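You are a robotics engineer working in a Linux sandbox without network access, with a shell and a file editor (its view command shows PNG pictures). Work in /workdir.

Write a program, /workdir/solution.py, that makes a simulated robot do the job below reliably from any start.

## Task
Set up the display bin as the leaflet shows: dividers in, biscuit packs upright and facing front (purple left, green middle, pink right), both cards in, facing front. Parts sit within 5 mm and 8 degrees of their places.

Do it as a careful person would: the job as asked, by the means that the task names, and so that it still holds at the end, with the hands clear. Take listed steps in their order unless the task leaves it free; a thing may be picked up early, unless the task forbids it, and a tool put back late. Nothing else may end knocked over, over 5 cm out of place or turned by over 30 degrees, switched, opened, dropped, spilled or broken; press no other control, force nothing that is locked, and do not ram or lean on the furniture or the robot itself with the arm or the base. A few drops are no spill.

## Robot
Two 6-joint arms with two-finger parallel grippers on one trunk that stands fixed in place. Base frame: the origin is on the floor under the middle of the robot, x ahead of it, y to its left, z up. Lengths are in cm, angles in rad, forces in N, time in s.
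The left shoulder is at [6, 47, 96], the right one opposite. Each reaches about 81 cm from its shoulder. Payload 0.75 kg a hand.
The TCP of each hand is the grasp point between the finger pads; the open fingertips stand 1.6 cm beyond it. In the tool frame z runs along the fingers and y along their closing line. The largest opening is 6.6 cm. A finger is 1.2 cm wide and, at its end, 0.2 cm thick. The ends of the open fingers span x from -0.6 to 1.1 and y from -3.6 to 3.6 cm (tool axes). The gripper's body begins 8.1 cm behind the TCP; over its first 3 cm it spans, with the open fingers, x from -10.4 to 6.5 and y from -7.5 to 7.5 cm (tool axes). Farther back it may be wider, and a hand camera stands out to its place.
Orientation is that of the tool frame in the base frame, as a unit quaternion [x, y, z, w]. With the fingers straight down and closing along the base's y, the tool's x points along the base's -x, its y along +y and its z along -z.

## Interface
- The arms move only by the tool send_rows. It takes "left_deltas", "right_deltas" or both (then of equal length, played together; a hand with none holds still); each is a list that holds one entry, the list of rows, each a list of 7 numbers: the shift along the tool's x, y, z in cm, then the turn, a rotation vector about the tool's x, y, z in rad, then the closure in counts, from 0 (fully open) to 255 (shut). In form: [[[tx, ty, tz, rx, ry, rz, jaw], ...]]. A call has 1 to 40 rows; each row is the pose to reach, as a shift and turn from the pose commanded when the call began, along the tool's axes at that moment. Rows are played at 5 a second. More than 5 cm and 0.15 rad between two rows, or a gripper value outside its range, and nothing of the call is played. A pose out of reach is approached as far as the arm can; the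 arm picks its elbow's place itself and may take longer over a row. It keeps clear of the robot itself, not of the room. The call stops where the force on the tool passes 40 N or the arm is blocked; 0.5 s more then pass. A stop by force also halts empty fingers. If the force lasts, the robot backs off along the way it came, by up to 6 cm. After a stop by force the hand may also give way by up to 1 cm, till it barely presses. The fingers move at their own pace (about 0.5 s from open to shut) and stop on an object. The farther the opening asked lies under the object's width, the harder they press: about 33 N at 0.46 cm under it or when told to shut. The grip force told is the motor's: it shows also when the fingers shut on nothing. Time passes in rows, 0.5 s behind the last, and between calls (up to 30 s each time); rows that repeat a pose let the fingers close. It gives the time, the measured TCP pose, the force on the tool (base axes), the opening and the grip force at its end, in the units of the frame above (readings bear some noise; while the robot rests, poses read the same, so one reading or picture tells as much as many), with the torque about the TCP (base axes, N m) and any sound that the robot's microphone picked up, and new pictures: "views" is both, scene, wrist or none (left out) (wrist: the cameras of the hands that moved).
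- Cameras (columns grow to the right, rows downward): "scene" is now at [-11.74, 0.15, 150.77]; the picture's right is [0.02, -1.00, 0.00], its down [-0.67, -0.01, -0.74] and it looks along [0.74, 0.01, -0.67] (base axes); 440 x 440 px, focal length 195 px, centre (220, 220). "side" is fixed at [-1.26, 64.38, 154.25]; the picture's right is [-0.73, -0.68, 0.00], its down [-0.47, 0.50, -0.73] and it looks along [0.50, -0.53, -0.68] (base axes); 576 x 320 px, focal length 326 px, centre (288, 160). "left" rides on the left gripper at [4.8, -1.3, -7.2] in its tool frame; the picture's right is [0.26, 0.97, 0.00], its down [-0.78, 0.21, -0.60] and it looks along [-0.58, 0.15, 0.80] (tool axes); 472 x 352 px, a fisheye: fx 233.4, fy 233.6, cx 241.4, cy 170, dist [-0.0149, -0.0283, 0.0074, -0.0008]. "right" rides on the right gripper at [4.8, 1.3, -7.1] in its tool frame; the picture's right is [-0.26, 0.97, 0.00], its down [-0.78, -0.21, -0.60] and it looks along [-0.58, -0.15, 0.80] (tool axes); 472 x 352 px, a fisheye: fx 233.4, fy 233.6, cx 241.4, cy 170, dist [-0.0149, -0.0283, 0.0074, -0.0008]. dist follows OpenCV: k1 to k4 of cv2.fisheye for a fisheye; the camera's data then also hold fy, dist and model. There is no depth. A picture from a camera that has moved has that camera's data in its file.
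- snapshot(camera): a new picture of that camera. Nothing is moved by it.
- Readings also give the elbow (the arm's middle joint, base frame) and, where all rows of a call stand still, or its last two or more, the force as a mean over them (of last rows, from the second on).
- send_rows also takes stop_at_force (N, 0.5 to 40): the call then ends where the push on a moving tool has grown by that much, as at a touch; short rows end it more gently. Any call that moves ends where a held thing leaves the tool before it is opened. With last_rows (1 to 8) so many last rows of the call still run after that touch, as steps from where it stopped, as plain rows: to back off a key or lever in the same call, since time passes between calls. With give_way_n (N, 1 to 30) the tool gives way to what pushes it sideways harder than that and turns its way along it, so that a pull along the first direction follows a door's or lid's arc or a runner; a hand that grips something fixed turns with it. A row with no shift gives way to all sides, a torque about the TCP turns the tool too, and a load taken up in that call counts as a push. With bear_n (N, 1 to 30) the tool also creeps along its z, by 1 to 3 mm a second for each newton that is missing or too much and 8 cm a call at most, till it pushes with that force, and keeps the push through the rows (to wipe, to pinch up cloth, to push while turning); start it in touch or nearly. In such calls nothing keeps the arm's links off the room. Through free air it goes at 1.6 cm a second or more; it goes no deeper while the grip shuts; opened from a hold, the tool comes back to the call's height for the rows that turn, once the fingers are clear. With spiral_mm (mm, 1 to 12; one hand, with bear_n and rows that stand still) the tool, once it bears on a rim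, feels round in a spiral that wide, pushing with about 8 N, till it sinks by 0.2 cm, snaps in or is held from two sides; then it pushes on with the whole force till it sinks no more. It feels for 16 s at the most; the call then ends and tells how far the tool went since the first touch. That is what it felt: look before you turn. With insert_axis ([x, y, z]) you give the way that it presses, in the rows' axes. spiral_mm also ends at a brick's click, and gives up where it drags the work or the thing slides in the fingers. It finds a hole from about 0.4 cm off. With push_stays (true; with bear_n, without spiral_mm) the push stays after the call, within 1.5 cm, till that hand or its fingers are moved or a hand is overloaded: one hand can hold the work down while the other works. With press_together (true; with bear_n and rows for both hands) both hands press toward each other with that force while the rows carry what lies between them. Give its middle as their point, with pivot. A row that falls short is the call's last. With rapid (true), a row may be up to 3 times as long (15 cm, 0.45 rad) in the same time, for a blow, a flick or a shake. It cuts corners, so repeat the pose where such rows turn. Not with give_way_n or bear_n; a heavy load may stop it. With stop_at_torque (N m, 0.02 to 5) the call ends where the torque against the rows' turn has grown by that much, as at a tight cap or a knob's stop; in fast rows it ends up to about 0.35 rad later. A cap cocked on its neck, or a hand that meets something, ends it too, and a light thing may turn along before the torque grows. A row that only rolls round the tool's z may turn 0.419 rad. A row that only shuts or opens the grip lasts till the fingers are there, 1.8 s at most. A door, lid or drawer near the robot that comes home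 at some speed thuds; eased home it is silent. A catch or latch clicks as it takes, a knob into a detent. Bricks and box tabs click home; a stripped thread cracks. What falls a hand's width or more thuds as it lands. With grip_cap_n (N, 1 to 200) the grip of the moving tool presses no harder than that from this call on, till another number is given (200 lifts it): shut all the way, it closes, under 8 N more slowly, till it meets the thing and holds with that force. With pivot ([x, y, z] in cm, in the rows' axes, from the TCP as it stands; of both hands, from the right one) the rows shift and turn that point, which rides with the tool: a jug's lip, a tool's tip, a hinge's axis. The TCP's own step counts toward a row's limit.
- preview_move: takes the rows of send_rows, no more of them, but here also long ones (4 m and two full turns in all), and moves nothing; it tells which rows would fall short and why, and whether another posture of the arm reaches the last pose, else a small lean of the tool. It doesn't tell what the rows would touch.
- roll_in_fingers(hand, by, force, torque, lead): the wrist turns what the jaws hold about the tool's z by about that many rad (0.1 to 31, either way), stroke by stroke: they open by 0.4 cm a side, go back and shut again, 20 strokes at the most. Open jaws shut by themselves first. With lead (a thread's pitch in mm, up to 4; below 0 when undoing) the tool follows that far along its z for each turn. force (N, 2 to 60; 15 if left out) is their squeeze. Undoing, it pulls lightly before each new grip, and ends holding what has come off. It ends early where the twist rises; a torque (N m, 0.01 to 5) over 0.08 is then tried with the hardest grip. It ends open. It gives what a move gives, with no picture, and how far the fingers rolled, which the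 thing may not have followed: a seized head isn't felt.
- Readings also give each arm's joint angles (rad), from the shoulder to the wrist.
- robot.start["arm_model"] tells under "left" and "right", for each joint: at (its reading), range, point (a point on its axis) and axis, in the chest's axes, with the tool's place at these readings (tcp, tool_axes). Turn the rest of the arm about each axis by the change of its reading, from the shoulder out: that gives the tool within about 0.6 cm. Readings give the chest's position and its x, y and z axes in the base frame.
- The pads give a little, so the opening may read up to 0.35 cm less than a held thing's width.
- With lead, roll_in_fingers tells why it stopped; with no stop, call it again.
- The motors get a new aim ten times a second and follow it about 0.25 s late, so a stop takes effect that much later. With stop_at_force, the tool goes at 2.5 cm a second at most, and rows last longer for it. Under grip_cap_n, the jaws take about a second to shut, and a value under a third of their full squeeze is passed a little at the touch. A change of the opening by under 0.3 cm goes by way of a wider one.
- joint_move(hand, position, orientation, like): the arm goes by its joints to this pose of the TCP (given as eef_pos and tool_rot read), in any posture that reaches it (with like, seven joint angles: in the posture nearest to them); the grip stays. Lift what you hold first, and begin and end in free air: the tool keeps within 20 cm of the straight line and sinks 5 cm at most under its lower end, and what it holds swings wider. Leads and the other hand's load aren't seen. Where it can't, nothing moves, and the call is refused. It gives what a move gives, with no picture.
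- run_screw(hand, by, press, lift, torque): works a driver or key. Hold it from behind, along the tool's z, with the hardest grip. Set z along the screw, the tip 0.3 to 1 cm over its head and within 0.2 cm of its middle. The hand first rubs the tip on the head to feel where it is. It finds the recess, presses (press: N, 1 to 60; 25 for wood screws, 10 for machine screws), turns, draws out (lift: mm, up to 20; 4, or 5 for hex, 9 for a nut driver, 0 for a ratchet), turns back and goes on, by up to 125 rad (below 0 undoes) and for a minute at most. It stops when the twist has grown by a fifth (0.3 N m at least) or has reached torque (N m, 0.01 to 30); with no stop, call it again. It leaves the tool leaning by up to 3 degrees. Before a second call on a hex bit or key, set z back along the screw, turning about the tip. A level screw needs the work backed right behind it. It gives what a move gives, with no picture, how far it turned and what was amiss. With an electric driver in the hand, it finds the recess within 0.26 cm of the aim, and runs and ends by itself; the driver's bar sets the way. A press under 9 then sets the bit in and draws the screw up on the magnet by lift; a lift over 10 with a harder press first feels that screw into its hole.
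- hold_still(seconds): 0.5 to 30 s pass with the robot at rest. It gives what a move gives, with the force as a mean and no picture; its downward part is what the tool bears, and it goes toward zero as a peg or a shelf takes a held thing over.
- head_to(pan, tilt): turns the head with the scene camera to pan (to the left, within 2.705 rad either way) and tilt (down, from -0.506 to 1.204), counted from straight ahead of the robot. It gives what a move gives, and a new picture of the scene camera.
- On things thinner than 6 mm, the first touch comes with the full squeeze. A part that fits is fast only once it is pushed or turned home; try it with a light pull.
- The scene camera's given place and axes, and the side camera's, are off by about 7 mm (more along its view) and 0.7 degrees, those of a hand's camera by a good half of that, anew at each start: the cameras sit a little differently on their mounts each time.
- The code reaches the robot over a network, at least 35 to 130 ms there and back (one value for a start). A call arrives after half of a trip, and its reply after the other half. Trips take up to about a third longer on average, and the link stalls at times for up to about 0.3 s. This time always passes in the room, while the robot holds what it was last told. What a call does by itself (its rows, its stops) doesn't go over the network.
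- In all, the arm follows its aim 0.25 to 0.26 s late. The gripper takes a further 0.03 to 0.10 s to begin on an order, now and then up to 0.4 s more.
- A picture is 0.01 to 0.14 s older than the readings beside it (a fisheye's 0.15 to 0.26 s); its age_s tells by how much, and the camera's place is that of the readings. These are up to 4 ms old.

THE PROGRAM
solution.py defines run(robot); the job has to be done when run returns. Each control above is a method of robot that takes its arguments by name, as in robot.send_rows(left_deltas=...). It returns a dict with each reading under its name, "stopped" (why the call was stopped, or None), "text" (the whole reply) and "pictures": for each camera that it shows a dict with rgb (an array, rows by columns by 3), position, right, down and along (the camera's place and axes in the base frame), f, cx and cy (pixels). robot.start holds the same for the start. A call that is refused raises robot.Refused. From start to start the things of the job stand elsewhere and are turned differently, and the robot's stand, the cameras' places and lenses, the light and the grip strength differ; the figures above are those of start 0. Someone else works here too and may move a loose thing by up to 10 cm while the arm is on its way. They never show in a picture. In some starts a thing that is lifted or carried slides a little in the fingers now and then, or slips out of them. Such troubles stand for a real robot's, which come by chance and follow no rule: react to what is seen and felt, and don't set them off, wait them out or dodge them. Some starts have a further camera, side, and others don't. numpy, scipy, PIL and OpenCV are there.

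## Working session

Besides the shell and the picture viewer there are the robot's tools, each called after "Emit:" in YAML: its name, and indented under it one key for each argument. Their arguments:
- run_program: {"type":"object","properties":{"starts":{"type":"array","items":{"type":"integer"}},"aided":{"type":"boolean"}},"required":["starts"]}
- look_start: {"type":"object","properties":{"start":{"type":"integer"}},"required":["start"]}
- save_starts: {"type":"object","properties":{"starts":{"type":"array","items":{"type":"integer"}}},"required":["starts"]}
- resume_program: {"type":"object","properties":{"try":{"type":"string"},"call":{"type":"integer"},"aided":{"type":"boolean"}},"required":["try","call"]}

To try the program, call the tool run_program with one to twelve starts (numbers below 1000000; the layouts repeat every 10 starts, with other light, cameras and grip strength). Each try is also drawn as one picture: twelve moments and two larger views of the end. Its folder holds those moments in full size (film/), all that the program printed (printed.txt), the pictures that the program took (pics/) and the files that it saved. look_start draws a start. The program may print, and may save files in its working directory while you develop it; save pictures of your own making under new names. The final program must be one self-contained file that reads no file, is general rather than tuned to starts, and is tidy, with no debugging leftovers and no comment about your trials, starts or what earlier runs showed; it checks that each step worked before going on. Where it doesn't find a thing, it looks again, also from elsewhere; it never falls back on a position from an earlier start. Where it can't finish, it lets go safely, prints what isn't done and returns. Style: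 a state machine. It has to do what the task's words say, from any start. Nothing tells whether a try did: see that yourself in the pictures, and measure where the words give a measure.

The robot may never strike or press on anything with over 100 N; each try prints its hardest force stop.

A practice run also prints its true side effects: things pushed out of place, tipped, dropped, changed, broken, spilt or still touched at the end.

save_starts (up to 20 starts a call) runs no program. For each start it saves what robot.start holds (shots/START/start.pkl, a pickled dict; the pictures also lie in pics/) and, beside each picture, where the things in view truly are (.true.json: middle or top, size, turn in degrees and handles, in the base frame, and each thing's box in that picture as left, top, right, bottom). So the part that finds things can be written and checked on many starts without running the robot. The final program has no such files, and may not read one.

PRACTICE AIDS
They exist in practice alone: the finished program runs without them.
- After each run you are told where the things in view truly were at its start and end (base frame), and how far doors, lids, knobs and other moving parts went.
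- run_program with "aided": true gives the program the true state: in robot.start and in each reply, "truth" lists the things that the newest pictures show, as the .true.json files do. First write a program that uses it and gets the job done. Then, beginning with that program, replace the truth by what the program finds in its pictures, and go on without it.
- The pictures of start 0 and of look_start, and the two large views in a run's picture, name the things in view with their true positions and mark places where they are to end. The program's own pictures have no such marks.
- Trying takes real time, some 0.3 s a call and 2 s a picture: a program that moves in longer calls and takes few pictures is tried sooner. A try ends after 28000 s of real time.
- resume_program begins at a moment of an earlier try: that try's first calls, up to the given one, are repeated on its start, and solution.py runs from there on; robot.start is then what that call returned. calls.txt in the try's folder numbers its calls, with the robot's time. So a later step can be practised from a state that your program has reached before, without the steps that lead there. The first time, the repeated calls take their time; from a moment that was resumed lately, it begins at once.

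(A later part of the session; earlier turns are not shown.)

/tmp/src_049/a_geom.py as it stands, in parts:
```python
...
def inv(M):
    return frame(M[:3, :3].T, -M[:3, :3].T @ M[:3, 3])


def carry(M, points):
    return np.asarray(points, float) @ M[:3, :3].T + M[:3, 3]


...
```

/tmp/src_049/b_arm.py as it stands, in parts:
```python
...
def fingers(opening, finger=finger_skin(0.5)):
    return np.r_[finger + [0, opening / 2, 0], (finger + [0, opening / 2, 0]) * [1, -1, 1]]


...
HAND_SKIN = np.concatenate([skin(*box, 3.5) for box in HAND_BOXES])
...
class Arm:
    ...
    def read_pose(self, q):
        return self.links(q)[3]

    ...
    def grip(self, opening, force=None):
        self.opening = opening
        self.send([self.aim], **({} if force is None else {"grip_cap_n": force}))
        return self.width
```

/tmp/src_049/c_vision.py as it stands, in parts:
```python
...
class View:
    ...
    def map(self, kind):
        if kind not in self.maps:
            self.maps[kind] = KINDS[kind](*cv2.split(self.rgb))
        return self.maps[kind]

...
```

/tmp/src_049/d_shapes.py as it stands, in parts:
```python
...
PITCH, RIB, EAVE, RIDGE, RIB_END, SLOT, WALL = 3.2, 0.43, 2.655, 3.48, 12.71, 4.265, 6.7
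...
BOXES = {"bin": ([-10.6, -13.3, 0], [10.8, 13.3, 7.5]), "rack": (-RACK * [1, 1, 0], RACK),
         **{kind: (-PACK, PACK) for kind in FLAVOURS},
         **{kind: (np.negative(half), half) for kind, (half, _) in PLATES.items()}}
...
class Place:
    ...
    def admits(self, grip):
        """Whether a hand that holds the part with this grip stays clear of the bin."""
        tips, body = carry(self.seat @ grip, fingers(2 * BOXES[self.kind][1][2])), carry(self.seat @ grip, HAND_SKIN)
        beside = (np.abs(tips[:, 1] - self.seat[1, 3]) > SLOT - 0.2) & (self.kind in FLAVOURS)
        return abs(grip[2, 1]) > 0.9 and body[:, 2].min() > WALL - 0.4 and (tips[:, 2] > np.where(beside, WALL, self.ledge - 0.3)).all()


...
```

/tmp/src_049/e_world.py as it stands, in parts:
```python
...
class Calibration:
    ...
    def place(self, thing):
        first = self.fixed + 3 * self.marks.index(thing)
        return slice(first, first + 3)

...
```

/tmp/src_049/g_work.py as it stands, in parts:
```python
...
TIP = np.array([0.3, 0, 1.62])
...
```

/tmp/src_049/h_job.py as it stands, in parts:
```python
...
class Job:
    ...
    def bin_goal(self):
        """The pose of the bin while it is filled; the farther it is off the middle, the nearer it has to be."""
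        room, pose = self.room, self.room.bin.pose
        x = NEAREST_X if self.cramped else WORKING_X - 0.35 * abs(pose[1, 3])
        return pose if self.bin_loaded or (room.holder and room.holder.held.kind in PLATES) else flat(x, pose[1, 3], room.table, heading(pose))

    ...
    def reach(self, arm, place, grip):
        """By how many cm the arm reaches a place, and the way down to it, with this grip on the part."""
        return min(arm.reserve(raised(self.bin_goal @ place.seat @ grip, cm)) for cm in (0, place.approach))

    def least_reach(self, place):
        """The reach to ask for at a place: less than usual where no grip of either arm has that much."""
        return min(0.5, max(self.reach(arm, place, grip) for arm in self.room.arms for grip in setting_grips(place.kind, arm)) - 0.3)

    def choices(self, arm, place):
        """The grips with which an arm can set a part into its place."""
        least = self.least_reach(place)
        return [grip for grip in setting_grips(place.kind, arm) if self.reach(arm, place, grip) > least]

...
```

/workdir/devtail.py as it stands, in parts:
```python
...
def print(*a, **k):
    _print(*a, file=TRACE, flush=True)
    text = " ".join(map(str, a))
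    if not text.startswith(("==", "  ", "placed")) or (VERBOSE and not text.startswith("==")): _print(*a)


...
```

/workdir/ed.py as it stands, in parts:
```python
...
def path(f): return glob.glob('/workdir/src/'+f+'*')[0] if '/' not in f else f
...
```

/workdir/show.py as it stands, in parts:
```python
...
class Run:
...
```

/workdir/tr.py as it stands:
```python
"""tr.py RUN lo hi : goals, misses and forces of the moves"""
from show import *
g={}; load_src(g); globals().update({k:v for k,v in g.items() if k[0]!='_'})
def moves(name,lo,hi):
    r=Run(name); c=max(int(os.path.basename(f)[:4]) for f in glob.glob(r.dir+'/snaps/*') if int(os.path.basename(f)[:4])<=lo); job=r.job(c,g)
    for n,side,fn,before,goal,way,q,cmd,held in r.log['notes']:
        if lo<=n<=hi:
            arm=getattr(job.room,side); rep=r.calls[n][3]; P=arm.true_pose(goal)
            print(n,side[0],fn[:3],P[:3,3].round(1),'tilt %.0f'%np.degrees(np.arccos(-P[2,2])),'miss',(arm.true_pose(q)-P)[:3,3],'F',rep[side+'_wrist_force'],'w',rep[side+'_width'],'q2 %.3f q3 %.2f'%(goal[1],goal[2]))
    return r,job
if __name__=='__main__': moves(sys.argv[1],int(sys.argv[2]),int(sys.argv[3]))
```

```bash
cd /workdir; sed -n 330,630p src/g_work.py
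```

```text
        for x, y, degrees in grid(np.arange(25, 58, 2), own * arm.sign, np.arange(-180, 180, 30)):
            spot = flat(x, y, room.table + pack.rest, degrees)
            if arm.reserve(spot @ grip) > 1.5 and picker.reserve(spot @ passing_grips(picker)[0]) > 1.5:
                rim = carry(spot, grid([-3.8, 0, 3.8], [-4, -2, 0, 2, 4], [0]))
                room_left = min(clutter.clearance(rim), keep_clear.clearance(rim) + 1.5)
                if room_left > 0.8:
                    options.append((0.03 * apart(spot, pack.pose)[0] - min(room_left, 2.5), spot))
        for _, spot in sorted(options, key=lambda option: option[0]):
            if min(leeway(arm, spot @ grip, WIDEST, clutter), handiest(picker, spot, passing_grips(picker), clutter)[0]) > 0.4:
                return spot @ flip
        return None

    def put_down(self, arm, spot):
        room, pack = self.room, arm.held
        room.go(arm, raised(spot @ inv(pack.grasp), 5))
        self.check_hold(arm)
        goal = spot @ inv(pack.grasp)
        arm.line(raised(goal, 0.15), 0.8)
        arm.grip(WIDEST)
        arm.held, pack.pose, pack.credit = None, spot, 1
        room.packs.append(pack)
        arm.line(raised(goal, 6))
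        room.observe(room.look(arm))

    def let_go(self, arm):
        """Stands a pinched part on the freest spot of the table and opens the fingers."""
        room, thing, clutter = self.room, arm.held, self.room.clutter()
        down = turn("y", 180)
        height = room.table + 0.1 - carry(down @ thing.grasp, thing.skin)[:, 2].min()
        spots = [shift(x, y * arm.sign, height) @ down for x, y in grid(range(28, 52, 3), range(20, 50, 3))]
        spot = max(spots, key=lambda spot: min(arm.reserve(spot), clutter.clearance(carry(spot @ thing.grasp, thing.skin))))
        room.go(arm, raised(spot, 5))
        arm.line(spot, 0.8)
        arm.grip(WIDEST)
        room.lead, arm.held = thing.pose, None
        arm.line(raised(spot, 8))

    def push(self, arm, path):
        """Comes down beside a thing with shut fingers, pushes it along the path and rises again."""
        arm.opening = 0.0
        self.room.go(arm, arm.over(path[0], 5))
        arm.line(raised(path[0], 2))
        self.lower(arm, path[0], 0.6)
        arm.lines([*path[1:], path[-1], path[-1], raised(path[-2], 0.4), arm.over(path[-2], 5)], 0.8)

    def nudge(self, arm, part, cost):
        """Gives a lying part the push that lowers its cost most, and finds it again. Returns whether there was such a push."""
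        room, clutter = self.room, self.room.clutter([part]) + self.room.top
        if part.kind in FLAVOURS:
            faces, radius, depth, body = box_faces(PACK, 0.1, 1.0), 2.2, 0.65, Solids.box(-CORE, CORE)
        else:
            faces, radius, depth, body = box_faces(part.half, 0.15, 1.0), 0.8 * np.hypot(*part.half[:2]), 0.45, Solids()
        path, poses = plan_push(arm, part.lying, faces, radius, depth, cost, clutter, body)
        if not path:
            return False
        room.calibration.release(part)
        self.push(arm, path)
        print("push from", part.pose[:2, 3], "%.0f" % heading(part.pose), "expect", poses[-1][:2, 3], "%.0f" % heading(poses[-1]))
        part.pose, part.credit = poses[-1] @ part.flip, 1
        if part.kind in FLAVOURS:
            room.look_down_at(arm, part)
        else:
            room.strays.remove(part)
            room.lead = part.pose
            room.find_stray(part.kind, part.pose)
        return True

    # ------------------------------------------------------------ plates

    def pick_plate(self, arm, index, grip):
        """Comes down over a plate however it leans in its groove, tips it toward the robot, and draws it out."""
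        room = self.room
        plate = room.stock[index]
        tipped = room.rack.pose @ groove(index, (inv(room.rack.pose) @ plate.pose)[1, 3], TIPPED)
        goal = tipped @ grip
        over = shift(*(carry(plate.pose @ grip, TIP) - carry(goal, TIP))[:2]) @ goal
        crowded = any(abs(other - index) == 1 for other in room.stock)
        arm.opening = 2 * plate.half[2] + (PLAY if crowded else 2 * PLAY)
        room.go(arm, arm.over(over, 7))
        arm.line(raised(over, 2.6))
        arm.settle(raised(over, 2.6), 0.2, tries=3)
        self.lower(arm, over)
        arm.opening = 2 * plate.half[2] + 0.6
        arm.line(goal, 0.3)
        self.close(arm, 0.25, PLATE_SQUEEZE)
        del room.stock[index]
        plate.pose = arm.pose @ inv(grip)
        self.hold(arm, plate)
        arm.line(raised(goal, 2.2), 0.5)
        arm.line(arm.over(goal, 9))
        self.check_hold(arm)

    def straddle(self, arm, goal, spare):
        """Sets one finger down beside a lying plate and edges the plate over, so that the other finger clears it too."""
        tip = shift(*TIP + [0, WIDEST / 2, 0])
        rolled = tip @ turn("x", 6) @ inv(tip)
        start, end = goal @ shift(y=0.7 - spare), goal @ shift(y=-0.4 - spare)
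        arm.line(start @ shift(z=-2.4) @ rolled)
        self.lower(arm, start @ rolled, 0.5)
        arm.lines([end @ rolled, end @ rolled, end, end, goal @ shift(y=-0.4)], 0.25)

    def pick_stray(self, arm, plate, grip):
        """Takes a fallen plate, by its faces or by its edges."""
        room, goal = self.room, plate.lying @ grip
        arm.opening = opening_for(grip)
        room.go(arm, arm.over(goal @ shift(z=-4), 1))
        room.strays.remove(plate)
        room.lead = plate.pose
        if arm.opening == WIDEST:
            self.straddle(arm, goal, WIDEST / 2 - plate.half[1])
            self.close(arm, 2 * plate.half[1] - 0.05, EDGE_SQUEEZE)
        else:
            arm.line(goal @ shift(z=-2.4))
            arm.settle(goal @ shift(z=-2.4), 0.2, tries=3)
            arm.line(goal, 0.6)
            self.close(arm, 0.25, PLATE_SQUEEZE)
        plate.pose = arm.pose @ inv(grip) @ plate.flip
        self.hold(arm, plate)
        arm.lines([raised(goal, 2), arm.over(goal, 10)], 0.8)
        self.check_hold(arm)

    # ------------------------------------------------------------ the bin

    def goal(self, arm, place, cm):
        """The pose of the hand at which what it holds is this far over its place."""
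        return raised(self.room.bin.pose @ place.seat @ inv(arm.held.grasp), cm)

    def watch(self, arm, place):
        """Measures the bin and the held thing with the other hand's camera; for a plate, with both."""
        room = self.room
        views = [room.look(each) for each in [room.other(arm)] + [arm] * (arm.held.kind in PLATES)]
        if not sum(room.bin in room.observe(view) for view in views):
            pose = room.sight_display(views[0], 0)
            if pose is None or apart(pose, room.bin.pose)[0] > 0.7:
                room.bin_in_doubt = True
                room.shunned.append(views[0].eye)
                raise Trouble("the bin is not where it was")
        self.measure_grasp(arm, views[:1], IN_PLANE)
        self.check_grip(arm, place)

    def check_grip(self, arm, place):
        if not place.admits(inv(arm.held.grasp)) or arm.reserve(self.goal(arm, place, 0)) < -1.0:
            raise Trouble(f"the {place.name} has slid too far in the fingers")

    def line_up(self, arm, place, cm):
        """Brings the lower edge of the held thing to rest exactly over its place."""
        length, height, _ = BOXES[place.kind][1]
        corners = np.array([[-length, -height, 0], [length, -height, 0]])
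        for _ in range(5):
            arm.line(self.goal(arm, place, cm), 0.8)
            arm.settle(self.goal(arm, place, cm), 0.1, carry(arm.held.grasp, corners))
            self.watch(arm, place)
            off = carry(inv(raised(self.room.bin.pose @ place.seat, cm)) @ arm.held.pose, corners) - corners
            print("  off", off.ravel() * 10)
            if (np.abs(off) < ([0.18, 0.45, 0.15] if place.kind in PLATES else 0.35)).all():
                return
        raise Trouble(f"the {place.name} does not come to rest over its place")

    def ease_in(self, arm, place):
        """Dips one corner of a part in, brings it up to the side of its place, and lets the other corner follow.

        A divider that leans into a pack's way is eased aside by that.
        """
        column, gate = round(place.seat[1, 3] / (2 * SLOT)), place.gates[-1]
        side = column or -arm.sign
        degrees, start, off, on, depth = (7, -0.7, 0.3, 0.4, 1.4) if place.kind in CARDS else (13, 0.4, 0.5, 0.1 if column else 0.35, 2.1)
        corner = shift(*arm.held.half * [-side, -1, 0])
        dip = corner @ turn("z", -degrees * side) @ inv(corner)
        away, close = shift(-off * side, gate + start), shift(on * side, gate + start)
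        stops = [away, away @ dip, close @ dip, close @ shift(y=-depth)]
        arm.lines([self.room.bin.pose @ place.seat @ stop @ inv(arm.held.grasp) for stop in stops for _ in range(2)], 0.4)
        before = arm.held.grasp
        self.watch(arm, place)
        if apart(before, arm.held.grasp)[1] > 7:
            raise Trouble(f"the {place.name} has caught on a rim")

    def insert(self, arm, place):
        """Sets the held thing into its place, while the other hand's camera watches."""
        room, thing, watcher = self.room, arm.held, self.room.other(arm)
        seat = room.bin.pose @ place.seat
        if thing.kind in CARDS and thing.pose[0, 3] > room.bin.pose[0, 3] + 15:
            room.go(arm, shift(room.bin.pose[0, 3] + 5 - thing.pose[0, 3]) @ arm.pose)
        if thing.kind in PLATES:
            room.go(arm, arm.over(self.goal(arm, place, place.approach), 5))
            self.inspect(arm)
            self.check_grip(arm, place)
        room.go(arm, self.goal(arm, place, place.approach))
        arm.line(self.goal(arm, place, place.gates[0]))
        self.check_hold(arm)
        subjects = [(thing, IN_PLANE), (Thing(thing.kind, seat), IN_PLANE / 3), (room.bin, spread(0.05, 0.2))]
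        room.aim_at(watcher, raised(seat, place.gates[0] / 2)[:3, 3], self.face_of(seat, watcher), 22, subjects)
        for gate in place.gates:
            self.line_up(arm, place, gate)
        if thing.kind in ("divider", "header"):
            self.lower(arm, self.goal(arm, place, place.gates[-1] - 1.6), 0.5)
        else:
            self.ease_in(arm, place)
        self.lower(arm, self.goal(arm, place, 0.25 if thing.kind in FLAVOURS else 0), 0.6)
        self.check_hold(arm)
        if thing.kind in CARDS and abs((inv(room.bin.pose @ place.seat) @ thing.pose)[2, 3]) > 0.45:
            raise Trouble(f"the {place.name} has gone down beside its holder")
        arm.grip(arm.width + 0.6)
        arm.held, room.placed[place], room.shunned = None, thing, []
        room.follow_bin()
        arm.lines([raised(arm.pose, 3), arm.over(arm.pose, 6)], 1.0)
        self.check_seat(arm, place)

    def check_seat(self, arm, place):
        """Looks at the part that a hand has just set in, and takes it out again if it does not sit in its place."""
        room, thing = self.room, self.room.placed[place]
        view = room.look(room.other(arm))
        room.observe(view)
        fit = room.refit(thing, [view], spread(0.3, 4), (8, 5, 4))
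        if fit.score < 0.5:
            starts = seek(thing.shape, [view], raised(thing.pose, 1.5), slides(2.0, 0.4, 30), 0.25, room.screens(view.arm, [thing]))
            fit = room.refit(thing, [view], spread(0.5, 6), (8, 5, 4), starts)
        cm, degrees = apart(thing.pose, fit.pose)
        print("placed", place.name, "%.2f/%d" % (fit.score, fit.count), (to_six(inv(thing.pose) @ fit.pose) * [10, 10, 10, 57, 57, 57]).round(1))
        if fit.score > 0.65 and (cm > 0.5 or degrees > 6):
            goal, width = fit.pose @ inv(thing.grasp), thing.width
            arm.line(raised(goal, 3))
            self.lower(arm, goal)
            self.close(arm, width, PACK_SQUEEZE if thing.kind in FLAVOURS else PLATE_SQUEEZE)
            thing.pose = fit.pose
            self.hold(arm, room.placed.pop(place))
            raise Trouble(f"the {place.name} did not sit in its place")

    def look_at_bin(self, arm, cm=2):
        """Finds the bin, up to so many cm from where it is thought; a large change is checked by a second look."""
        room = self.room
        for side in ((-0.6, 0.4, 1), (-0.2, 0.8, 1), (-1, 0.6, 0.8), (-0.6, 0, 1)):
            for view in room.views_of(arm, carry(room.bin.pose, [-3, 3 * arm.sign, 2]), [side], 20 + cm):
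                before = room.bin.pose
                pose = room.sight_display(view, cm) if room.placed else None
                if pose is not None:
                    room.move_bin(pose)
                if room.bin in room.observe(view) or pose is not None:
                    if apart(before, room.bin.pose)[0] < 1.5:
                        room.bin_in_doubt = False
                        return
                    cm = 2
                else:
                    cm = 10
                    room.calibration.release(room.bin)
        room.bin_in_doubt = True
        raise Trouble("the bin does not show")

    def pull_bin(self, goal):
        """Draws the bin along by one of its ribs, before there are packs in it."""
        room = self.room
        arm = room.nearer(room.bin.pose)
        rib = 1.5 * PITCH * np.sign(goal[0, 3] - room.bin.pose[0, 3])
        grip = shift(rib) @ UPRIGHT @ top_grip(arm.sign, 18 if room.placed else 30, 0, 1.6)
        arm.opening = 2 * RIB + 1.1
        room.go(arm, raised(room.bin.pose @ grip, 7))
        if room.bin not in room.observe(room.look(arm)):
            room.bin_in_doubt = True
            raise Trouble("the bin is not where it was")
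        arm.line(raised(room.bin.pose @ grip, 2.5))
        self.lower(arm, room.bin.pose @ grip)
        self.close(arm, 1.1, 20)
        arm.haul(goal @ grip)
        room.move_bin(shift(*(arm.pose - room.bin.pose @ grip)[:2, 3]) @ room.bin.pose)
        arm.line(arm.pose)
        arm.grip(2 * RIB + 1.1)
        arm.line(raised(arm.pose, 7))
        self.look_at_bin(arm)

    def push_bin(self, home):
        """Pushes the bin back with the tips of the open fingers at the foot of its front."""
        room = self.room
        arm = room.nearer(home)
        watcher = room.other(arm)
        touch = shift(-10.6, 0, 0.8) @ turn("y", 180 - 24) @ shift(0.15, 0, -TIP[2])
        self.look_at_bin(watcher)
        arm.opening = WIDEST
        room.go(arm, raised(room.bin.pose @ shift(-0.8) @ touch, 7))
        self.lower(arm, room.bin.pose @ shift(-0.7) @ touch)
        arm.line(room.bin.pose @ touch, 0.4)
        for short in (2.0, 0.6, 0.0, 0.0):
            if (inv(room.bin.pose) @ home)[0, 3] > short + 0.15:
                move = home @ shift(-short) @ inv(room.bin.pose)
                arm.haul(move @ arm.pose)
                room.move_bin(move @ room.bin.pose)
                self.look_at_bin(watcher)
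        arm.line(shift(-2) @ arm.pose)
        arm.line(raised(arm.pose, 7))

    def look_at_rack(self):
        room = self.room
        arm = room.nearer(room.rack.pose)
        for toward, distance, cm in (((-1, -0.2, 0.9), 24, 5), ((-0.7, 0.3, 1), 32, 12), ((-0.7, -0.3, 1), 32, 12)):
            view = room.look_at(arm, carry(room.rack.pose, [0, 0, 3]), toward, distance)
            room.observe(view)
            if room.sight_rack([view], cm):
                return
        raise Trouble("the rack does not show")
```

```bash
cd /workdir; cat > t57.py <<'E'
from tr import *
r=Run(sys.argv[1])
for c in map(int,sys.argv[2:]):
    job=r.job(c,g); room=job.room; arm=room.holder; place=job.place; grip=inv(arm.held.grasp)
    tips, body = carry(place.seat @ grip, fingers(2 * BOXES[place.kind][1][2])), carry(place.seat @ grip, HAND_SKIN)
    beside = (np.abs(tips[:, 1] - place.seat[1, 3]) > SLOT - 0.2)
    print(c,arm.side,place.name,'admits',place.admits(grip),'body %.2f'%(body[:,2].min()-WALL+.4),'tips %.2f'%(tips[:,2]-np.where(beside,WALL,place.ledge-.3)).min(),'reach %.2f least %.2f'%(job.reach(arm,place,grip),job.least_reach(place)),'tip',carry(grip,TIP).round(2),'tilt %.0f'%np.degrees(np.arctan2(grip[0,2],-grip[1,2])),[len(job.choices(a,place)) for a in room.arms], job.bin_goal[:3,3].round(1))
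E
python t57.py 049_start66 317 327 336 387 398 408 418 427 670 680 690 700 710; sed -n 1,254p src/b_arm.py
```

```text
317 left purple pack 5 admits False body 0.38 tips -0.23 reach 7.69 least 0.50 tip [-0.66  0.07 -0.09] tilt 32 [6, 0] [42.6  0.2 74.1]
327 right purple pack 5 admits False body -13.83 tips -6.60 reach -5.35 least 0.50 tip [ 1.66  0.13 -0.02] tilt -90 [6, 0] [42.6  0.2 74.1]
336 left purple pack 5 admits True body 1.24 tips 0.75 reach 7.13 least 0.50 tip [-0.36  1.13 -0.45] tilt 33 [6, 0] [42.6  0.2 74.1]
387 left purple pack 4 admits False body 0.07 tips -0.48 reach 9.80 least 0.50 tip [-0.54 -0.11 -0.08] tilt 33 [6, 0] [42.8  0.5 74.1]
398 right purple pack 4 admits False body -13.69 tips -6.49 reach -2.83 least 0.50 tip [ 1.7   0.22 -0.04] tilt -90 [6, 0] [42.8  0.5 74.1]
408 left purple pack 4 admits False body 0.04 tips -0.90 reach 9.68 least 0.50 tip [-0.77 -0.18 -0.1 ] tilt 32 [6, 0] [42.8  0.5 74.1]
418 right purple pack 4 admits False body -13.80 tips -6.59 reach -2.92 least 0.50 tip [1.67 0.13 0.06] tilt -90 [6, 0] [42.8  0.5 74.1]
427 left purple pack 4 admits True body 1.26 tips 0.78 reach 9.29 least 0.50 tip [-0.24  1.16 -0.4 ] tilt 33 [6, 0] [42.8  0.5 74.1]
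670 left green pack 3 admits False body 0.28 tips -0.69 reach 7.96 least 0.50 tip [-0.77  0.01 -0.04] tilt 32 [6, 6] [42.7  0.5 74.1]
680 right green pack 3 admits False body -13.65 tips -6.45 reach 2.08 least 0.50 tip [1.71 0.28 0.  ] tilt -90 [6, 6] [42.7  0.5 74.1]
690 left green pack 3 admits False body 0.08 tips -0.50 reach 7.66 least 0.50 tip [-0.58 -0.16 -0.1 ] tilt 32 [6, 6] [42.7  0.5 74.1]
700 right green pack 3 admits False body -13.76 tips -6.53 reach 1.89 least 0.50 tip [ 1.62  0.2  -0.12] tilt -90 [6, 6] [42.7  0.5 74.1]
710 left green pack 3 admits False body 0.04 tips -0.92 reach 7.79 least 0.50 tip [-0.78 -0.22 -0.13] tilt 32 [6, 6] [42.7  0.5 74.1]
# ---------------------------------------------------------------- arms

UPPER_ARM, FOREARM, HAND, CRANK = 30.594, 30.0, 19.97, np.arctan(0.2)
LOWEST = np.array([-2.9, -1.2, 0.45, -2.7, 0.3, -2.95])
HIGHEST = np.array([2.9, 1.168, 2.7, 2.7, 2.1, 2.95])
WIDEST = 6.6
# How far the true arm may differ from its readings: joint zeros, joint sag, foot, hand, hand's tilt.
ERROR_SIZES = np.r_[np.radians([1.2, 0.5, 0.5, 3.0, 3.0, 3.0]), np.radians([0.3, 0.2, 0.15, 0.15]),
                    spread(0.4, 0.25), spread(0.1, 0.15), np.radians([0.3, 0.3, 0.3])]


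def finger_hulls(width):
    """Corner points of the convex pieces of both fingers, in the tool frame."""
    tip = [(-0.15, 0, 1.65), (0.8, 0, 1.65), (0.8, 0.27, 1.65), (-0.15, 0.27, 1.65), (1.65, 1.95, -2.5),
           (1.65, 0.4, -2.5), (-3.0, 0.72, -6.1), (-3.0, 2.6, -6.1), (1.0, 0.72, -6.1), (1.0, 2.6, -6.1)]
    root = [(1.6, 0.4, -2.4), (1.6, 2.0, -2.4), (2.3, 0.45, -3.7), (2.3, 2.2, -3.7), (2.45, 0.5, -4.7),
            (2.45, 2.4, -4.7), (1.5, 0.5, -7.0), (1.5, 3.0, -7.0), (-2.9, 0.7, -7.0), (-2.9, 3.0, -7.0)]
    return [(np.array(piece) + [0, width / 2, 0]) * [1, side, 1] for side in (1, -1) for piece in (tip, root)]


def finger_skin(spacing):
    """Points along the edges of a shut finger on the +y side."""
    corners = [[(-0.15, 0, 1.65), (-3.0, 0.72, -6.1)], [(-0.15, 0.27, 1.65), (-3.0, 2.6, -6.1)],
               [(0.8, 0, 1.65), (1.65, 0.4, -2.5), (2.45, 0.5, -4.7)],
               [(0.8, 0.27, 1.65), (1.65, 1.95, -2.5), (2.45, 2.4, -4.7)]]
    return np.concatenate([np.linspace(a, b, int(abs(a[2] - b[2]) / spacing) + 1)
                           for line in corners for a, b in zip(line, line[1:])])


def fingers(opening, finger=finger_skin(0.5)):
    return np.r_[finger + [0, opening / 2, 0], (finger + [0, opening / 2, 0]) * [1, -1, 1]]


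FINGER_BODY = Solids.box([-3.0, 0, -7.0], [2.45, 3.0, 1.65],
                         [([-7.75, 0, 2.85], [-0.15, 0, 1.65]), ([0, 4.15, 1.68], [0, 0.27, 1.65])])
# The rail, the bracket, the motor and the camera of a hand, and the forearm.
HAND_BOXES = (([-3.4, -7.5, -11.5], [3.2, 7.5, -6.8]), ([-10.6, -2.8, -15], [0, 2.8, -8]),
              ([-4, -4.5, -22], [4.5, 4.5, -8]), ([3, -3, -10], [6.5, 3, -6.2]))
FOREARM_BOX = ([-5, -6, -3], [5, 6, 33])
HAND_SKIN = np.concatenate([skin(*box, 3.5) for box in HAND_BOXES])
HAND_BODY = sum((Solids.box(*box) for box in HAND_BOXES), Solids())
FOREARM_SKIN, FOREARM_BODY = skin(*FOREARM_BOX, 5.1), Solids.box(*FOREARM_BOX)


def finger_bodies(opening):
    finger = FINGER_BODY.at(shift(y=opening / 2))
    return finger + finger.at(np.diag([1.0, -1, 1, 1]))


class Arm:
    """One arm: its kinematics, what is known of its errors, and its moves."""

    def __init__(self, robot, side):
        self.robot, self.side = robot, side
        self.sign = 1.0 if side == "left" else -1.0
        start = robot.start
        self.shoulder = np.add(start["arm_model"][side]["point"][1], np.round(start["chest position"], 1))
        self.error = np.zeros(len(ERROR_SIZES))
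        self.aim, self.lost, self.held = None, True, None
        self.way = np.zeros(6)
        self.opening = WIDEST
        self.note(start)
        self.goal = self.q
        picture = start["pictures"][side]
        axes = Rotation.from_matrix(np.stack([picture[key] for key in ("right", "down", "along")], 1))
        self.lens = Lens(picture)
        self.mount = inv(self.read_pose(self.q)) @ frame(axes.as_matrix(), picture["position"])

    def note(self, reply):
        R = Rotation.from_quat(reply[self.side + "_tool_rot"]).as_matrix()
        self.q = self.solve(frame(R, reply[self.side + "_eef_pos"]))
        self.width = reply[self.side + "_width"]
        if self.held:
            self.held.pose = self.pose @ self.held.grasp

    def links(self, q):
        """The frames of the turned shoulder, the forearm at the elbow, the wrist and the tool."""
        swung = frame(rot([0, 0, q[0]]), self.shoulder)
        elbow = swung @ frame(rot([0, q[1], 0])) @ frame(rot([0, q[2], 0]), [6.0, 0, 30.0])
        wrist = elbow @ frame(rot([0, 0, q[3]]), [0, 0, FOREARM]) @ frame(rot([0, q[4], 0]))
        return swung, elbow, wrist, wrist @ frame(rot([0, 0, q[5]]), [0, 0, HAND])

    def read_pose(self, q):
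        return self.links(q)[3]

    def solve(self, pose):
        """The joint angles at which the motors read this pose."""
        x, y, z = pose[:3, 3] - HAND * pose[:3, 2] - self.shoulder
        bend = np.arccos(np.clip((x * x + y * y + z * z - UPPER_ARM ** 2 - FOREARM ** 2)
                                 / (2 * UPPER_ARM * FOREARM), -1, 1))
        swing = np.arctan2(y, x)
        lean = np.arctan2(np.hypot(x, y), z) - np.arctan2(FOREARM * np.sin(bend), UPPER_ARM + FOREARM * np.cos(bend))
        M = (rot([0, 0, swing]) @ rot([0, lean + bend, 0])).T @ pose[:3, :3]
        return np.array([swing, lean - CRANK, bend + CRANK, np.arctan2(M[1, 2], M[0, 2]),
                         np.arccos(np.clip(M[2, 2], -1, 1)), np.arctan2(M[2, 1], -M[2, 0])])

    def loads(self, q):
        """Gravity's share on the shoulder, the elbow and the two first wrist joints."""
        swung, elbow, wrist, _ = self.links(q)
        hand = np.cross(wrist[:3, 2], [0, 0, -1.0])
        out = swung[:3, 0]
        shoulder = 0.02 * (elbow[:3, 3] - self.shoulder) @ out + 0.42 * elbow[:3, 2] @ out + 0.09 * hand @ swung[:3, 1]
        return np.array([shoulder, hand @ swung[:3, 1], hand @ elbow[:3, 2], hand @ wrist[:3, 1]])

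    def true_pose(self, q, error=None):
        e = (self.error if error is None else error) * ERROR_SIZES
        sag = np.r_[0, e[6:10] * (self.loads(q) - [0.8, 0.4, 0, 0.4]), 0]
        swung, _, _, tool = self.links(q + e[:6] + sag)
        foot = frame(p=self.shoulder)
        pose = foot @ from_six(e[10:16]) @ inv(foot) @ tool @ from_six(e[16:22])
        return frame(rot(swung[:3, :3] @ e[22:25]) @ pose[:3, :3], pose[:3, 3])

    @property
    def pose(self):
        return self.true_pose(self.q)

    def skin(self, q):
        """Points on the forearm, the hand and what it holds."""
        parts = [HAND_SKIN, fingers(self.width)]
        if self.held:
            parts.append(carry(self.held.grasp, self.held.skin))
        return np.r_[carry(self.true_pose(q), np.concatenate(parts)), carry(self.links(q)[1], FOREARM_SKIN)]

    def body(self, q=None):
        """The solids of the forearm and the hand, as they stand or at the given joint angles."""
        q = self.q if q is None else q
        return (HAND_BODY + finger_bodies(self.width)).at(self.true_pose(q)) + FOREARM_BODY.at(self.links(q)[1])

    def joints_for(self, pose, slack=0.0):
        """Joint angles that truly bring the tool to the pose, or None where it is out of reach."""
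        zeros = self.error[:6] * ERROR_SIZES[:6]
        aim = pose
        for _ in range(3):
            q = self.solve(aim) - zeros
            if (q < LOWEST - slack - 0.15).any() or (q > HIGHEST + slack + 0.15).any():
                return None
            miss = pose @ inv(self.true_pose(q))
            aim = miss @ aim
        q = self.solve(aim) - zeros
        inside = (q > LOWEST - slack).all() and (q < HIGHEST + slack).all()
        return q if inside else None

    def reserve(self, pose):
        """About how many cm the pose lies inside the arm's reach; below zero outside it."""
        q = self.solve(pose) - self.error[:6] * ERROR_SIZES[:6]
        wrist = np.linalg.norm(pose[:3, 3] - HAND * pose[:3, 2] - self.shoulder)
        return min(59.8 - wrist, 30 * (HIGHEST - q).min(), 30 * np.delete(q - LOWEST, 2).min())

    def over(self, pose, cm):
        """The pose raised, and drawn toward the shoulder as far as the arm's reach asks for."""
        pose = raised(pose, cm)
        return shift(*unit((self.shoulder - pose[:3, 3]) * [1, 1, 0]) * np.clip(-self.reserve(pose), 0, 2.5)) @ pose

    def command(self, q, way):
        """The pose to ask for so that the joints, moving the given ways, come to rest at q."""
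        load = self.loads(q)
        sag = np.array([0, 1 + 25 * load[0], 5.4 + 3.6 * load[1], 9.5 * load[2], 1 + 4.6 * load[3], 0])
        friction = np.array([1.7, 2.8 + 13.7 * load[0], 7.2 + 2.1 * load[1], 2.3, 3.0, 3.3])
        asked = q + (way * friction - sag) / 1000
        asked[1] = min(asked[1], HIGHEST[1] + 0.02)
        asked[2] = max(asked[2], 0.3)
        return self.read_pose(asked)

    def sync(self):
        """Makes the commanded pose known again; the hand has to be in free air."""
        aim = self.command(self.q, np.zeros(6))
        quaternion = Rotation.from_matrix(aim[:3, :3]).as_quat()
        try:
            self.note(self.robot.joint_move(hand=self.side, position=aim[:3, 3].tolist(), orientation=quaternion.tolist()))
        except self.robot.Refused:
            aim = self.read_pose(self.q)
        self.aim, self.goal, self.way, self.lost = aim, self.q, np.zeros(6), False

    def send(self, aims, **options):
        """Plays commanded poses as rows. Returns whether all were played."""
        poses = []
        for aim in aims:
            last = poses[-1] if poses else self.aim
            cm, degrees = apart(last, aim)
            count = int(max(cm / 4.6, degrees / 8.0)) + 1
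            poses += [blend(last, aim, (i + 1) / count) for i in range(count)]
        jaw = 255 * (1 - self.opening / WIDEST)
        while poses:
            rows = [to_six(inv(self.aim) @ pose) for pose in poses[:40]]
            count = next((i for i, row in enumerate(rows) if np.linalg.norm(row[3:]) > 2.0), len(rows))
            rows = [[*map(float, row), float(jaw)] for row in rows[:count]]
            reply = self.robot.send_rows(**{self.side + "_deltas": [rows]}, **options)
            self.note(reply)
            self.aim, poses = poses[count - 1], poses[count:]
            if reply["stopped"] or "out of reach" in reply["text"]:
                self.aim, self.goal, self.way = self.command(self.q, np.zeros(6)), self.q, np.zeros(6)
                self.lost = True
                return False
        return True

    def follow(self, path, **options):
        """Moves through a list of joint angles, making up for the joints' sag and friction."""
        aims = []
        for q in path:
            self.way = np.clip(self.way + (q - self.goal) / 0.002, -1, 1)
            self.goal = q
            aims.append(self.command(q, self.way))
        return self.send(aims, **options)

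    def joint_path(self, q, start=None):
        start = self.goal if start is None else start
        count = int(np.max(np.abs(q - start) * [16, 16, 12, 9, 9, 8])) + 2
        parts = np.arange(1, count + 1) / count
        return [start + (q - start) * part for part in 0.5 * parts + 0.25 * (1 - np.cos(np.pi * parts))]

    def lines(self, poses, step):
        """Moves along straight lines through the poses, by so many cm a row."""
        path = []
        for start, end in zip([self.true_pose(self.goal), *poses], poses):
            cm, degrees = apart(start, end)
            count = int(max(cm / step, degrees / (5 * step))) + 1
            path += [self.joints_for(blend(start, end, (i + 1) / count), 0.05) for i in range(count)]
        if any(q is None for q in path):
            raise Trouble(f"the {self.side} hand cannot reach along its way")
        if not self.follow(path):
            raise Trouble(f"the {self.side} hand was stopped")

    def line(self, pose, step=1.5):
        self.lines([pose], step)

    def haul(self, pose):
        """Goes to the pose against a steady drag, asking for as much more as the hand has lagged."""
        start = self.pose
        for part in [*np.linspace(0, 1, int(apart(start, pose)[0] / 1.5) + 2)[1:], 1]:
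            lag = np.clip((self.true_pose(self.goal) - self.pose)[:3, 3], -1.5, 1.5)
            self.line(shift(*lag) @ blend(start, pose, part), 0.5)

    def miss(self, pose, points):
        """How far points that ride with the tool are from where they would be with the tool at the pose."""
        return np.linalg.norm(carry(self.pose, points) - carry(pose, points), axis=1).max()

    def settle(self, pose, tolerance, points=((0, 0, 1.0),), tries=5):
        """Corrects the hand's place by its readings."""
        q, extra = self.joints_for(pose, 0.04), np.zeros(6)
        for _ in range(tries):
            if q is None or self.miss(pose, points) < tolerance:
                break
            left = q - self.q
            extra = np.where(extra * left > 0, extra, 0) + 0.35 * left
            self.goal, self.way = q, np.clip(left / 0.002, -1, 1)
            self.send([self.command(q + extra, self.way)])
        return self.miss(pose, points)

    def grip(self, opening, force=None):
        self.opening = opening
        self.send([self.aim], **({} if force is None else {"grip_cap_n": force}))
        return self.width
```

```bash
cd /workdir; python tr.py 049_start66 377 398; python tr.py 049_start66 659 670;  python tr.py 049_start66 700 710
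```

```text
377 r fol [ 38.6 -33.   82.1] tilt 12 miss [ 0.1  -0.01 -0.02] F [0.0, -0.4, -3.9] w 5.75 q2 0.209 q3 2.21
378 r fol [26.7 -2.  90.5] tilt 61 miss [0.02 0.18 0.18] F [-0.1, -3.9, 1.8] w 5.75 q2 0.461 q3 1.84
381 l fol [31.3  4.4 96.8] tilt 43 miss [-0.49  0.43 -0.75] F [-2.6, 2.3, 0.3] w 3.84 q2 0.433 q3 1.45
382 l fol [28.8  1.2 92.4] tilt 43 miss [-0.35  0.33 -0.86] F [-0.3, 0.1, 1.9] w 3.84 q2 0.507 q3 1.49
383 l gri [28.8  1.2 92.4] tilt 43 miss [-0.42  0.27 -1.03] F [-1.1, 0.7, 1.3] w 2.04 q2 0.507 q3 1.49
384 r gri [26.7 -2.  90.5] tilt 61 miss [0.05 0.26 0.16] F [-0.8, -1.4, 1.6] w 6.6 q2 0.461 q3 1.84
385 r fol [22.5 -2.8 93.1] tilt 61 miss [-0.02  0.02 -0.02] F [0.7, 3.9, -2.9] w 6.6 q2 0.382 q3 1.87
388 l fol [28.1  1.7 89.9] tilt 90 miss [-0.08  0.22 -0.69] F [-1.4, 2.3, 1.9] w 2.04 q2 0.738 q3 1.78
389 r fol [ 22.2  -1.8 104.8] tilt 24 miss [-0.04 -0.03 -0.08] F [0.3, 1.1, -2.5] w 6.6 q2 0.270 q3 1.31
394 r fol [31.9 -8.  89.2] tilt 91 miss [-0.09 -0.05 -0.17] F [-1.4, -0.8, 1.8] w 3.88 q2 0.768 q3 1.77
395 r fol [28.9 -2.8 89.3] tilt 91 miss [0.17 0.05 0.05] F [-2.0, -2.6, 1.9] w 3.88 q2 0.777 q3 1.74
396 r gri [28.9 -2.8 89.3] tilt 91 miss [ 0.19  0.11 -0.04] F [-2.4, -2.0, 2.0] w 2.07 q2 0.777 q3 1.74
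397 l gri [28.1  1.7 89.9] tilt 90 miss [-0.01  0.13 -0.72] F [-1.3, 1.5, 0.5] w 3.74 q2 0.738 q3 1.78
398 l fol [30.4  6.3 89.1] tilt 90 miss [-0.2   0.27 -0.86] F [0.7, -1.4, 1.0] w 3.74 q2 0.740 q3 1.82
659 r fol [ 40.9 -45.6  82.1] tilt 20 miss [ 0.08 -0.01 -0.08] F [0.0, 0.6, -2.8] w 5.75 q2 0.409 q3 1.90
660 l fol [ 36.5  44.1 101.5] tilt 8 miss [ 0.13  0.16 -0.55] F [2.1, -0.5, 0.8] w 6.56 q2 -0.250 q3 2.00
661 r fol [26.5 -1.9 90.4] tilt 62 miss [-0.19 -0.14 -0.17] F [0.4, -1.0, 0.4] w 5.75 q2 0.409 q3 1.95
664 l fol [31.   4.2 96.2] tilt 43 miss [-0.09  0.25 -0.88] F [-3.4, 3.2, 0.5] w 3.88 q2 0.435 q3 1.47
665 l fol [28.5  1.  91.9] tilt 43 miss [-0.14  0.33 -0.8 ] F [-0.6, -0.2, 1.2] w 3.88 q2 0.512 q3 1.50
666 l gri [28.5  1.  91.9] tilt 43 miss [-0.3   0.38 -1.04] F [0.7, -0.9, 0.8] w 2.04 q2 0.512 q3 1.50
667 r gri [26.5 -1.9 90.4] tilt 62 miss [-0.15 -0.17 -0.32] F [0.5, -1.5, 0.4] w 6.6 q2 0.409 q3 1.95
668 r fol [22.3 -3.8 92.5] tilt 62 miss [ 0.    0.01 -0.04] F [0.6, 4.0, -1.6] w 6.6 q2 0.310 q3 2.03
700 l fol [30.2  6.6 88.8] tilt 91 miss [-0.14  0.41 -0.84] F [0.3, -0.3, 1.8] w 3.74 q2 0.747 q3 1.83
701 r fol [27.5 -3.2 89.8] tilt 90 miss [0.11 0.05 0.1 ] F [1.1, 0.3, -4.3] w 2.07 q2 0.582 q3 2.19
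703 l fol [ 20.    0.8 103.3] tilt 28 miss [ 0.01  0.16 -0.64] F [-0.5, 5.0, -1.6] w 6.56 q2 0.369 q3 1.23
706 l fol [31.4  3.9 96.8] tilt 43 miss [-0.21  0.24 -1.05] F [-2.8, 1.3, 0.4] w 3.88 q2 0.454 q3 1.42
707 l fol [28.8  0.8 92.4] tilt 43 miss [-0.32  0.46 -0.78] F [0.6, 0.1, 1.6] w 3.88 q2 0.525 q3 1.46
708 l gri [28.8  0.8 92.4] tilt 43 miss [-0.46  0.48 -1.12] F [-0.1, 2.0, 1.9] w 2.04 q2 0.525 q3 1.46
709 r gri [27.5 -3.2 89.8] tilt 90 miss [ 0.05 -0.04  0.19] F [1.6, 1.0, -1.8] w 3.77 q2 0.582 q3 2.19
710 r fol [27.6 -8.3 90. ] tilt 90 miss [ 0.    0.15 -0.02] F [1.8, 1.4, -3.3] w 3.77 q2 0.533 q3 2.33
```

```bash
cd /workdir; sed -n 80,140p devtail.py; cat > an11.py <<'E'
from tr import *
import glob
for d in sorted(glob.glob('runs/04[89]_start*')+glob.glob('runs/037_start*')):
    r=Run(os.path.basename(d)); job=r.job(0,g); out=''
    for side in ('left','right'):
        arm=getattr(job.room,side)
        rows=[(goal,way,q) for n,s,fn,before,goal,way,q,cmd,held in r.log['notes'] if s==side and fn=='follow' and arm.read_pose(goal)[2,3]>86]
        E=np.array([q-goal for goal,way,q in rows])*1000
        dz=np.array([(arm.read_pose(q)-arm.read_pose(goal))[:3,3] for goal,way,q in rows])
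        out+=' | '+str(np.median(E,0).round(0).astype(int))+' dz %.2f p90 %.2f'%(np.median(dz[:,2]),np.percentile(np.linalg.norm(dz,axis=1),90))
    print(d[5:],out)
E
python an11.py
```

```text
    _fi(self, shape, views, guess, sigma, reaches, screens, own)
    name = next((k for k, v in SHAPES.items() if v is shape), "group")
    for v, sc in itertools.zip_longest(views, screens):
        if not own:
            uv = v.pixels(carry(self.pose, self.sight(shape, v, 2, sc, own)[0])).astype(np.float16) if self.score > 0.3 else None
            LOG["fits"].append(dict(n=getattr(v, "number", -1), kind=name, guess=guess, pose=self.pose, camera=v.pose, score=self.score,
                                    count=self.count, hits=self.hits, sigma=self.sigma, uv=uv))


_send = Arm.send


def _logged(self, aims, **options):
    before = self.q
    done = _send(self, aims, **options)
    LOG["notes"].append((self.robot.count, self.side, sys._getframe(1).f_code.co_name, before, self.goal, self.way, self.q, self.solve(self.aim), self.held and self.held.kind))
    return done


def report(job):
    room = job.room
    print("  table %.2f" % room.table, "offsets", [np.degrees(a.error[:6] * ERROR_SIZES[:6]).round(1) for a in room.arms])
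    for t in (room.bin, room.rack):
        if t: print("  ", t.kind, t.pose[:2, 3], "%.1f" % heading(t.pose))
    print("  ", len(room.packs), "packs:", "; ".join("%s %.1f %.1f %.0f c%d" % (p.kind[:2], *p.pose[:2, 3], heading(p.pose), p.credit) for p in room.packs))


def run(robot):
    View.__init__, Fit.__init__, Arm.send = _view, _fit, _logged
    R = Recorder(robot)
    t0 = time.time()
    job = None
    try:
        if RESUME:
            R.count, job = _load(RESUME, R)
            LOG["base"], LOG["parent"] = R.count, RESUME
        else:
            LOG["start"] = {k: v for k, v in robot.start.items() if k != "pictures"}
            job = Job(R)
        if "experiment" in globals():
            experiment(job)
        else:
            while job.state and not (STOP and eval(STOP)) and R.count - LOG["base"] < LIMIT:
                snap(job)
                print("==", R.count, job.state, "t=%.0f" % R.time)
                job.step()
    except Exception:
        print("".join(traceback.format_exc().splitlines(True)[-7:]))
    if job:
        snap(job)
        report(job)
    print("calls", R.count, "pictures", len(LOG["views"]), "robot time", R.time, "real %.0f" % (time.time() - t0), "cpu %.0f" % time.process_time())
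    pickle.dump(LOG, open("log.pkl", "wb"))
037_start32  | [-1 -2  2  1  0 -2] dz 0.04 p90 0.28 | [-1  0  0  0 -1  0] dz -0.02 p90 0.27
037_start33  | [-1 -1  1  1  0 -1] dz 0.04 p90 0.27 | [-2 -5  4  5 -3 -4] dz 0.22 p90 0.55
037_start34  | [ 1 -2  3  1 -2  0] dz 0.03 p90 0.31 | [ 1  0  2  0 -2  0] dz -0.05 p90 0.34
037_start35  | [-1  1  2 -2 -2  3] dz -0.09 p90 0.39 | [ 0 -1  1  0  0  0] dz -0.01 p90 0.31
037_start36  | [ 0 -2  2  0  0  0] dz 0.01 p90 0.30 | [ 0 -2  1 -1  0  2] dz 0.04 p90 0.26
037_start37  | [ 0 -1 -1  1 -1  0] dz 0.06 p90 0.34 | [ 0  6 -6  0  2  0] dz -0.12 p90 0.50
037_start38  | [ 0 -2  2  1 -1 -2] dz 0.03 p90 0.38 | [ 0 -3  5  1 -3  0] dz -0.01 p90 0.33
037_start39  | [-1  0  0  1 -1 -1] dz 0.00 p90 0.26 | [ 0 -1  1 -2  0  0] dz 0.03 p90 0.23
037_start40  | [ 0 -2  2  0  0  1] dz 0.06 p90 0.30 | [ 0 -1  4  1 -2 -2] dz -0.05 p90 0.38
037_start41  | [ 0 -1  1  0 -1  0] dz 0.00 p90 0.22 | [ 0 -2  2  0  0  0] dz 0.06 p90 0.28
037_start42  | [ 0  1 -2  0 -2 -1] dz -0.04 p90 0.34 | [ 1  0  0  2 -1 -1] dz -0.07 p90 0.50
037_start43  | [ 0 -1 -1  0  1  1] dz 0.09 p90 0.33 | [ 0 -3  4  0 -2 -1] dz 0.03 p90 0.30
048_start44  | [ 1 -1  1  0 -1  0] dz 0.02 p90 0.28 | [ 1 -1  2  1 -1  1] dz -0.00 p90 0.27
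048_start45  | [ 0 -2  2  0 -1  0] dz 0.02 p90 0.44 | [ 0 -1  0  0  0  0] dz -0.00 p90 0.26
048_start46  | [ 0 -1  1  0  0  1] dz 0.02 p90 0.26 | [-1 -1  3  0 -2  1] dz -0.00 p90 0.25
048_start47  | [-1 -1  0  1 -1 -1] dz 0.04 p90 0.39 | [ 0 -1  0  1  0  1] dz 0.05 p90 0.33
048_start48  | [ 0 -1  1  1 -1  0] dz 0.02 p90 0.27 | [ 1 -2  3  0 -1  0] dz 0.01 p90 0.31
048_start49  | [ 0 -3  1  0  0  1] dz 0.09 p90 0.43 | [ 0 -2 -2 -1  1  1] dz 0.12 p90 0.38
048_start50  | [ 0 -2  2  1 -1  0] dz 0.01 p90 0.29 | [-1  0 -1  0  0  0] dz 0.03 p90 0.30
048_start51  | [ 0 -1  2  1 -1  0] dz 0.01 p90 0.31 | [ 0  2 -1 -1  0  1] dz -0.05 p90 0.32
048_start52  | [ 0 -1  2  0 -2 -1] dz -0.01 p90 0.28 | [ 0 -2  2  0 -1  0] dz 0.01 p90 0.23
048_start53  | [ 1 -1  2  1 -1  1] dz 0.03 p90 0.35 | [ 0 -1  3  0 -1  0] dz -0.04 p90 0.41
048_start54  | [-1 -1  1  1  0 -2] dz 0.04 p90 0.31 | [ 0  3  1  3 -1 -2] dz -0.10 p90 0.44
048_start55  | [-1 -1  2 -1 -2 -1] dz 0.01 p90 0.26 | [ 0 -1  1  1  0  0] dz 0.01 p90 0.22
049_start52  | [ 0 -1  0 -1 -1  0] dz -0.00 p90 0.26 | [ 0 -2  3  0 -2  0] dz 0.02 p90 0.27
049_start56  | [ 0 -1  2  0 -2  0] dz 0.02 p90 0.26 | [-1  1 -3 -2  0  2] dz 0.01 p90 0.29
049_start57  | [ 1  0  1  1 -2  0] dz 0.02 p90 0.22 | [ 0  0  1  0 -1  0] dz -0.02 p90 0.25
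049_start58  | [ 0 -3  4  0 -1  0] dz 0.03 p90 0.33 | [ 0 -2  4  1 -2 -2] dz -0.02 p90 0.29
049_start59  | [ 0 -2  2  1 -1 -1] dz 0.03 p90 0.35 | [ 0  0 -2 -1  1  1] dz 0.03 p90 0.34
049_start60  | [-1 -1  1  1  0 -2] dz 0.03 p90 0.29 | [ 0 -1  2  0 -1  0] dz 0.03 p90 0.29
049_start61  | [ 0 -1  2  0 -1  0] dz -0.01 p90 0.31 | [ 0 -1  4  1 -2  0] dz -0.05 p90 0.29
049_start62  | [ 1 -1  3  1 -1  0] dz 0.01 p90 0.36 | [ 0 -1  2  0 -2  0] dz -0.01 p90 0.33
049_start63  | [ 1 -3  2  0 -1  2] dz 0.06 p90 0.33 | [ 0  0 -1  0  0  0] dz 0.02 p90 0.32
049_start64  | [ 1 -2 -2 -1  0 -3] dz 0.13 p90 0.89 | [ 0 -1  3  2 -1 -1] dz -0.03 p90 0.42
049_start65  | [ 0  0 -1 -1 -1  0] dz 0.03 p90 0.29 | [ 1  0  1  0 -1  1] dz -0.01 p90 0.27
049_start66  | [ 4 11 10 -4  1  6] dz -0.77 p90 1.03 | [ 1  1  0  1  1 -1] dz 0.00 p90 0.27
```

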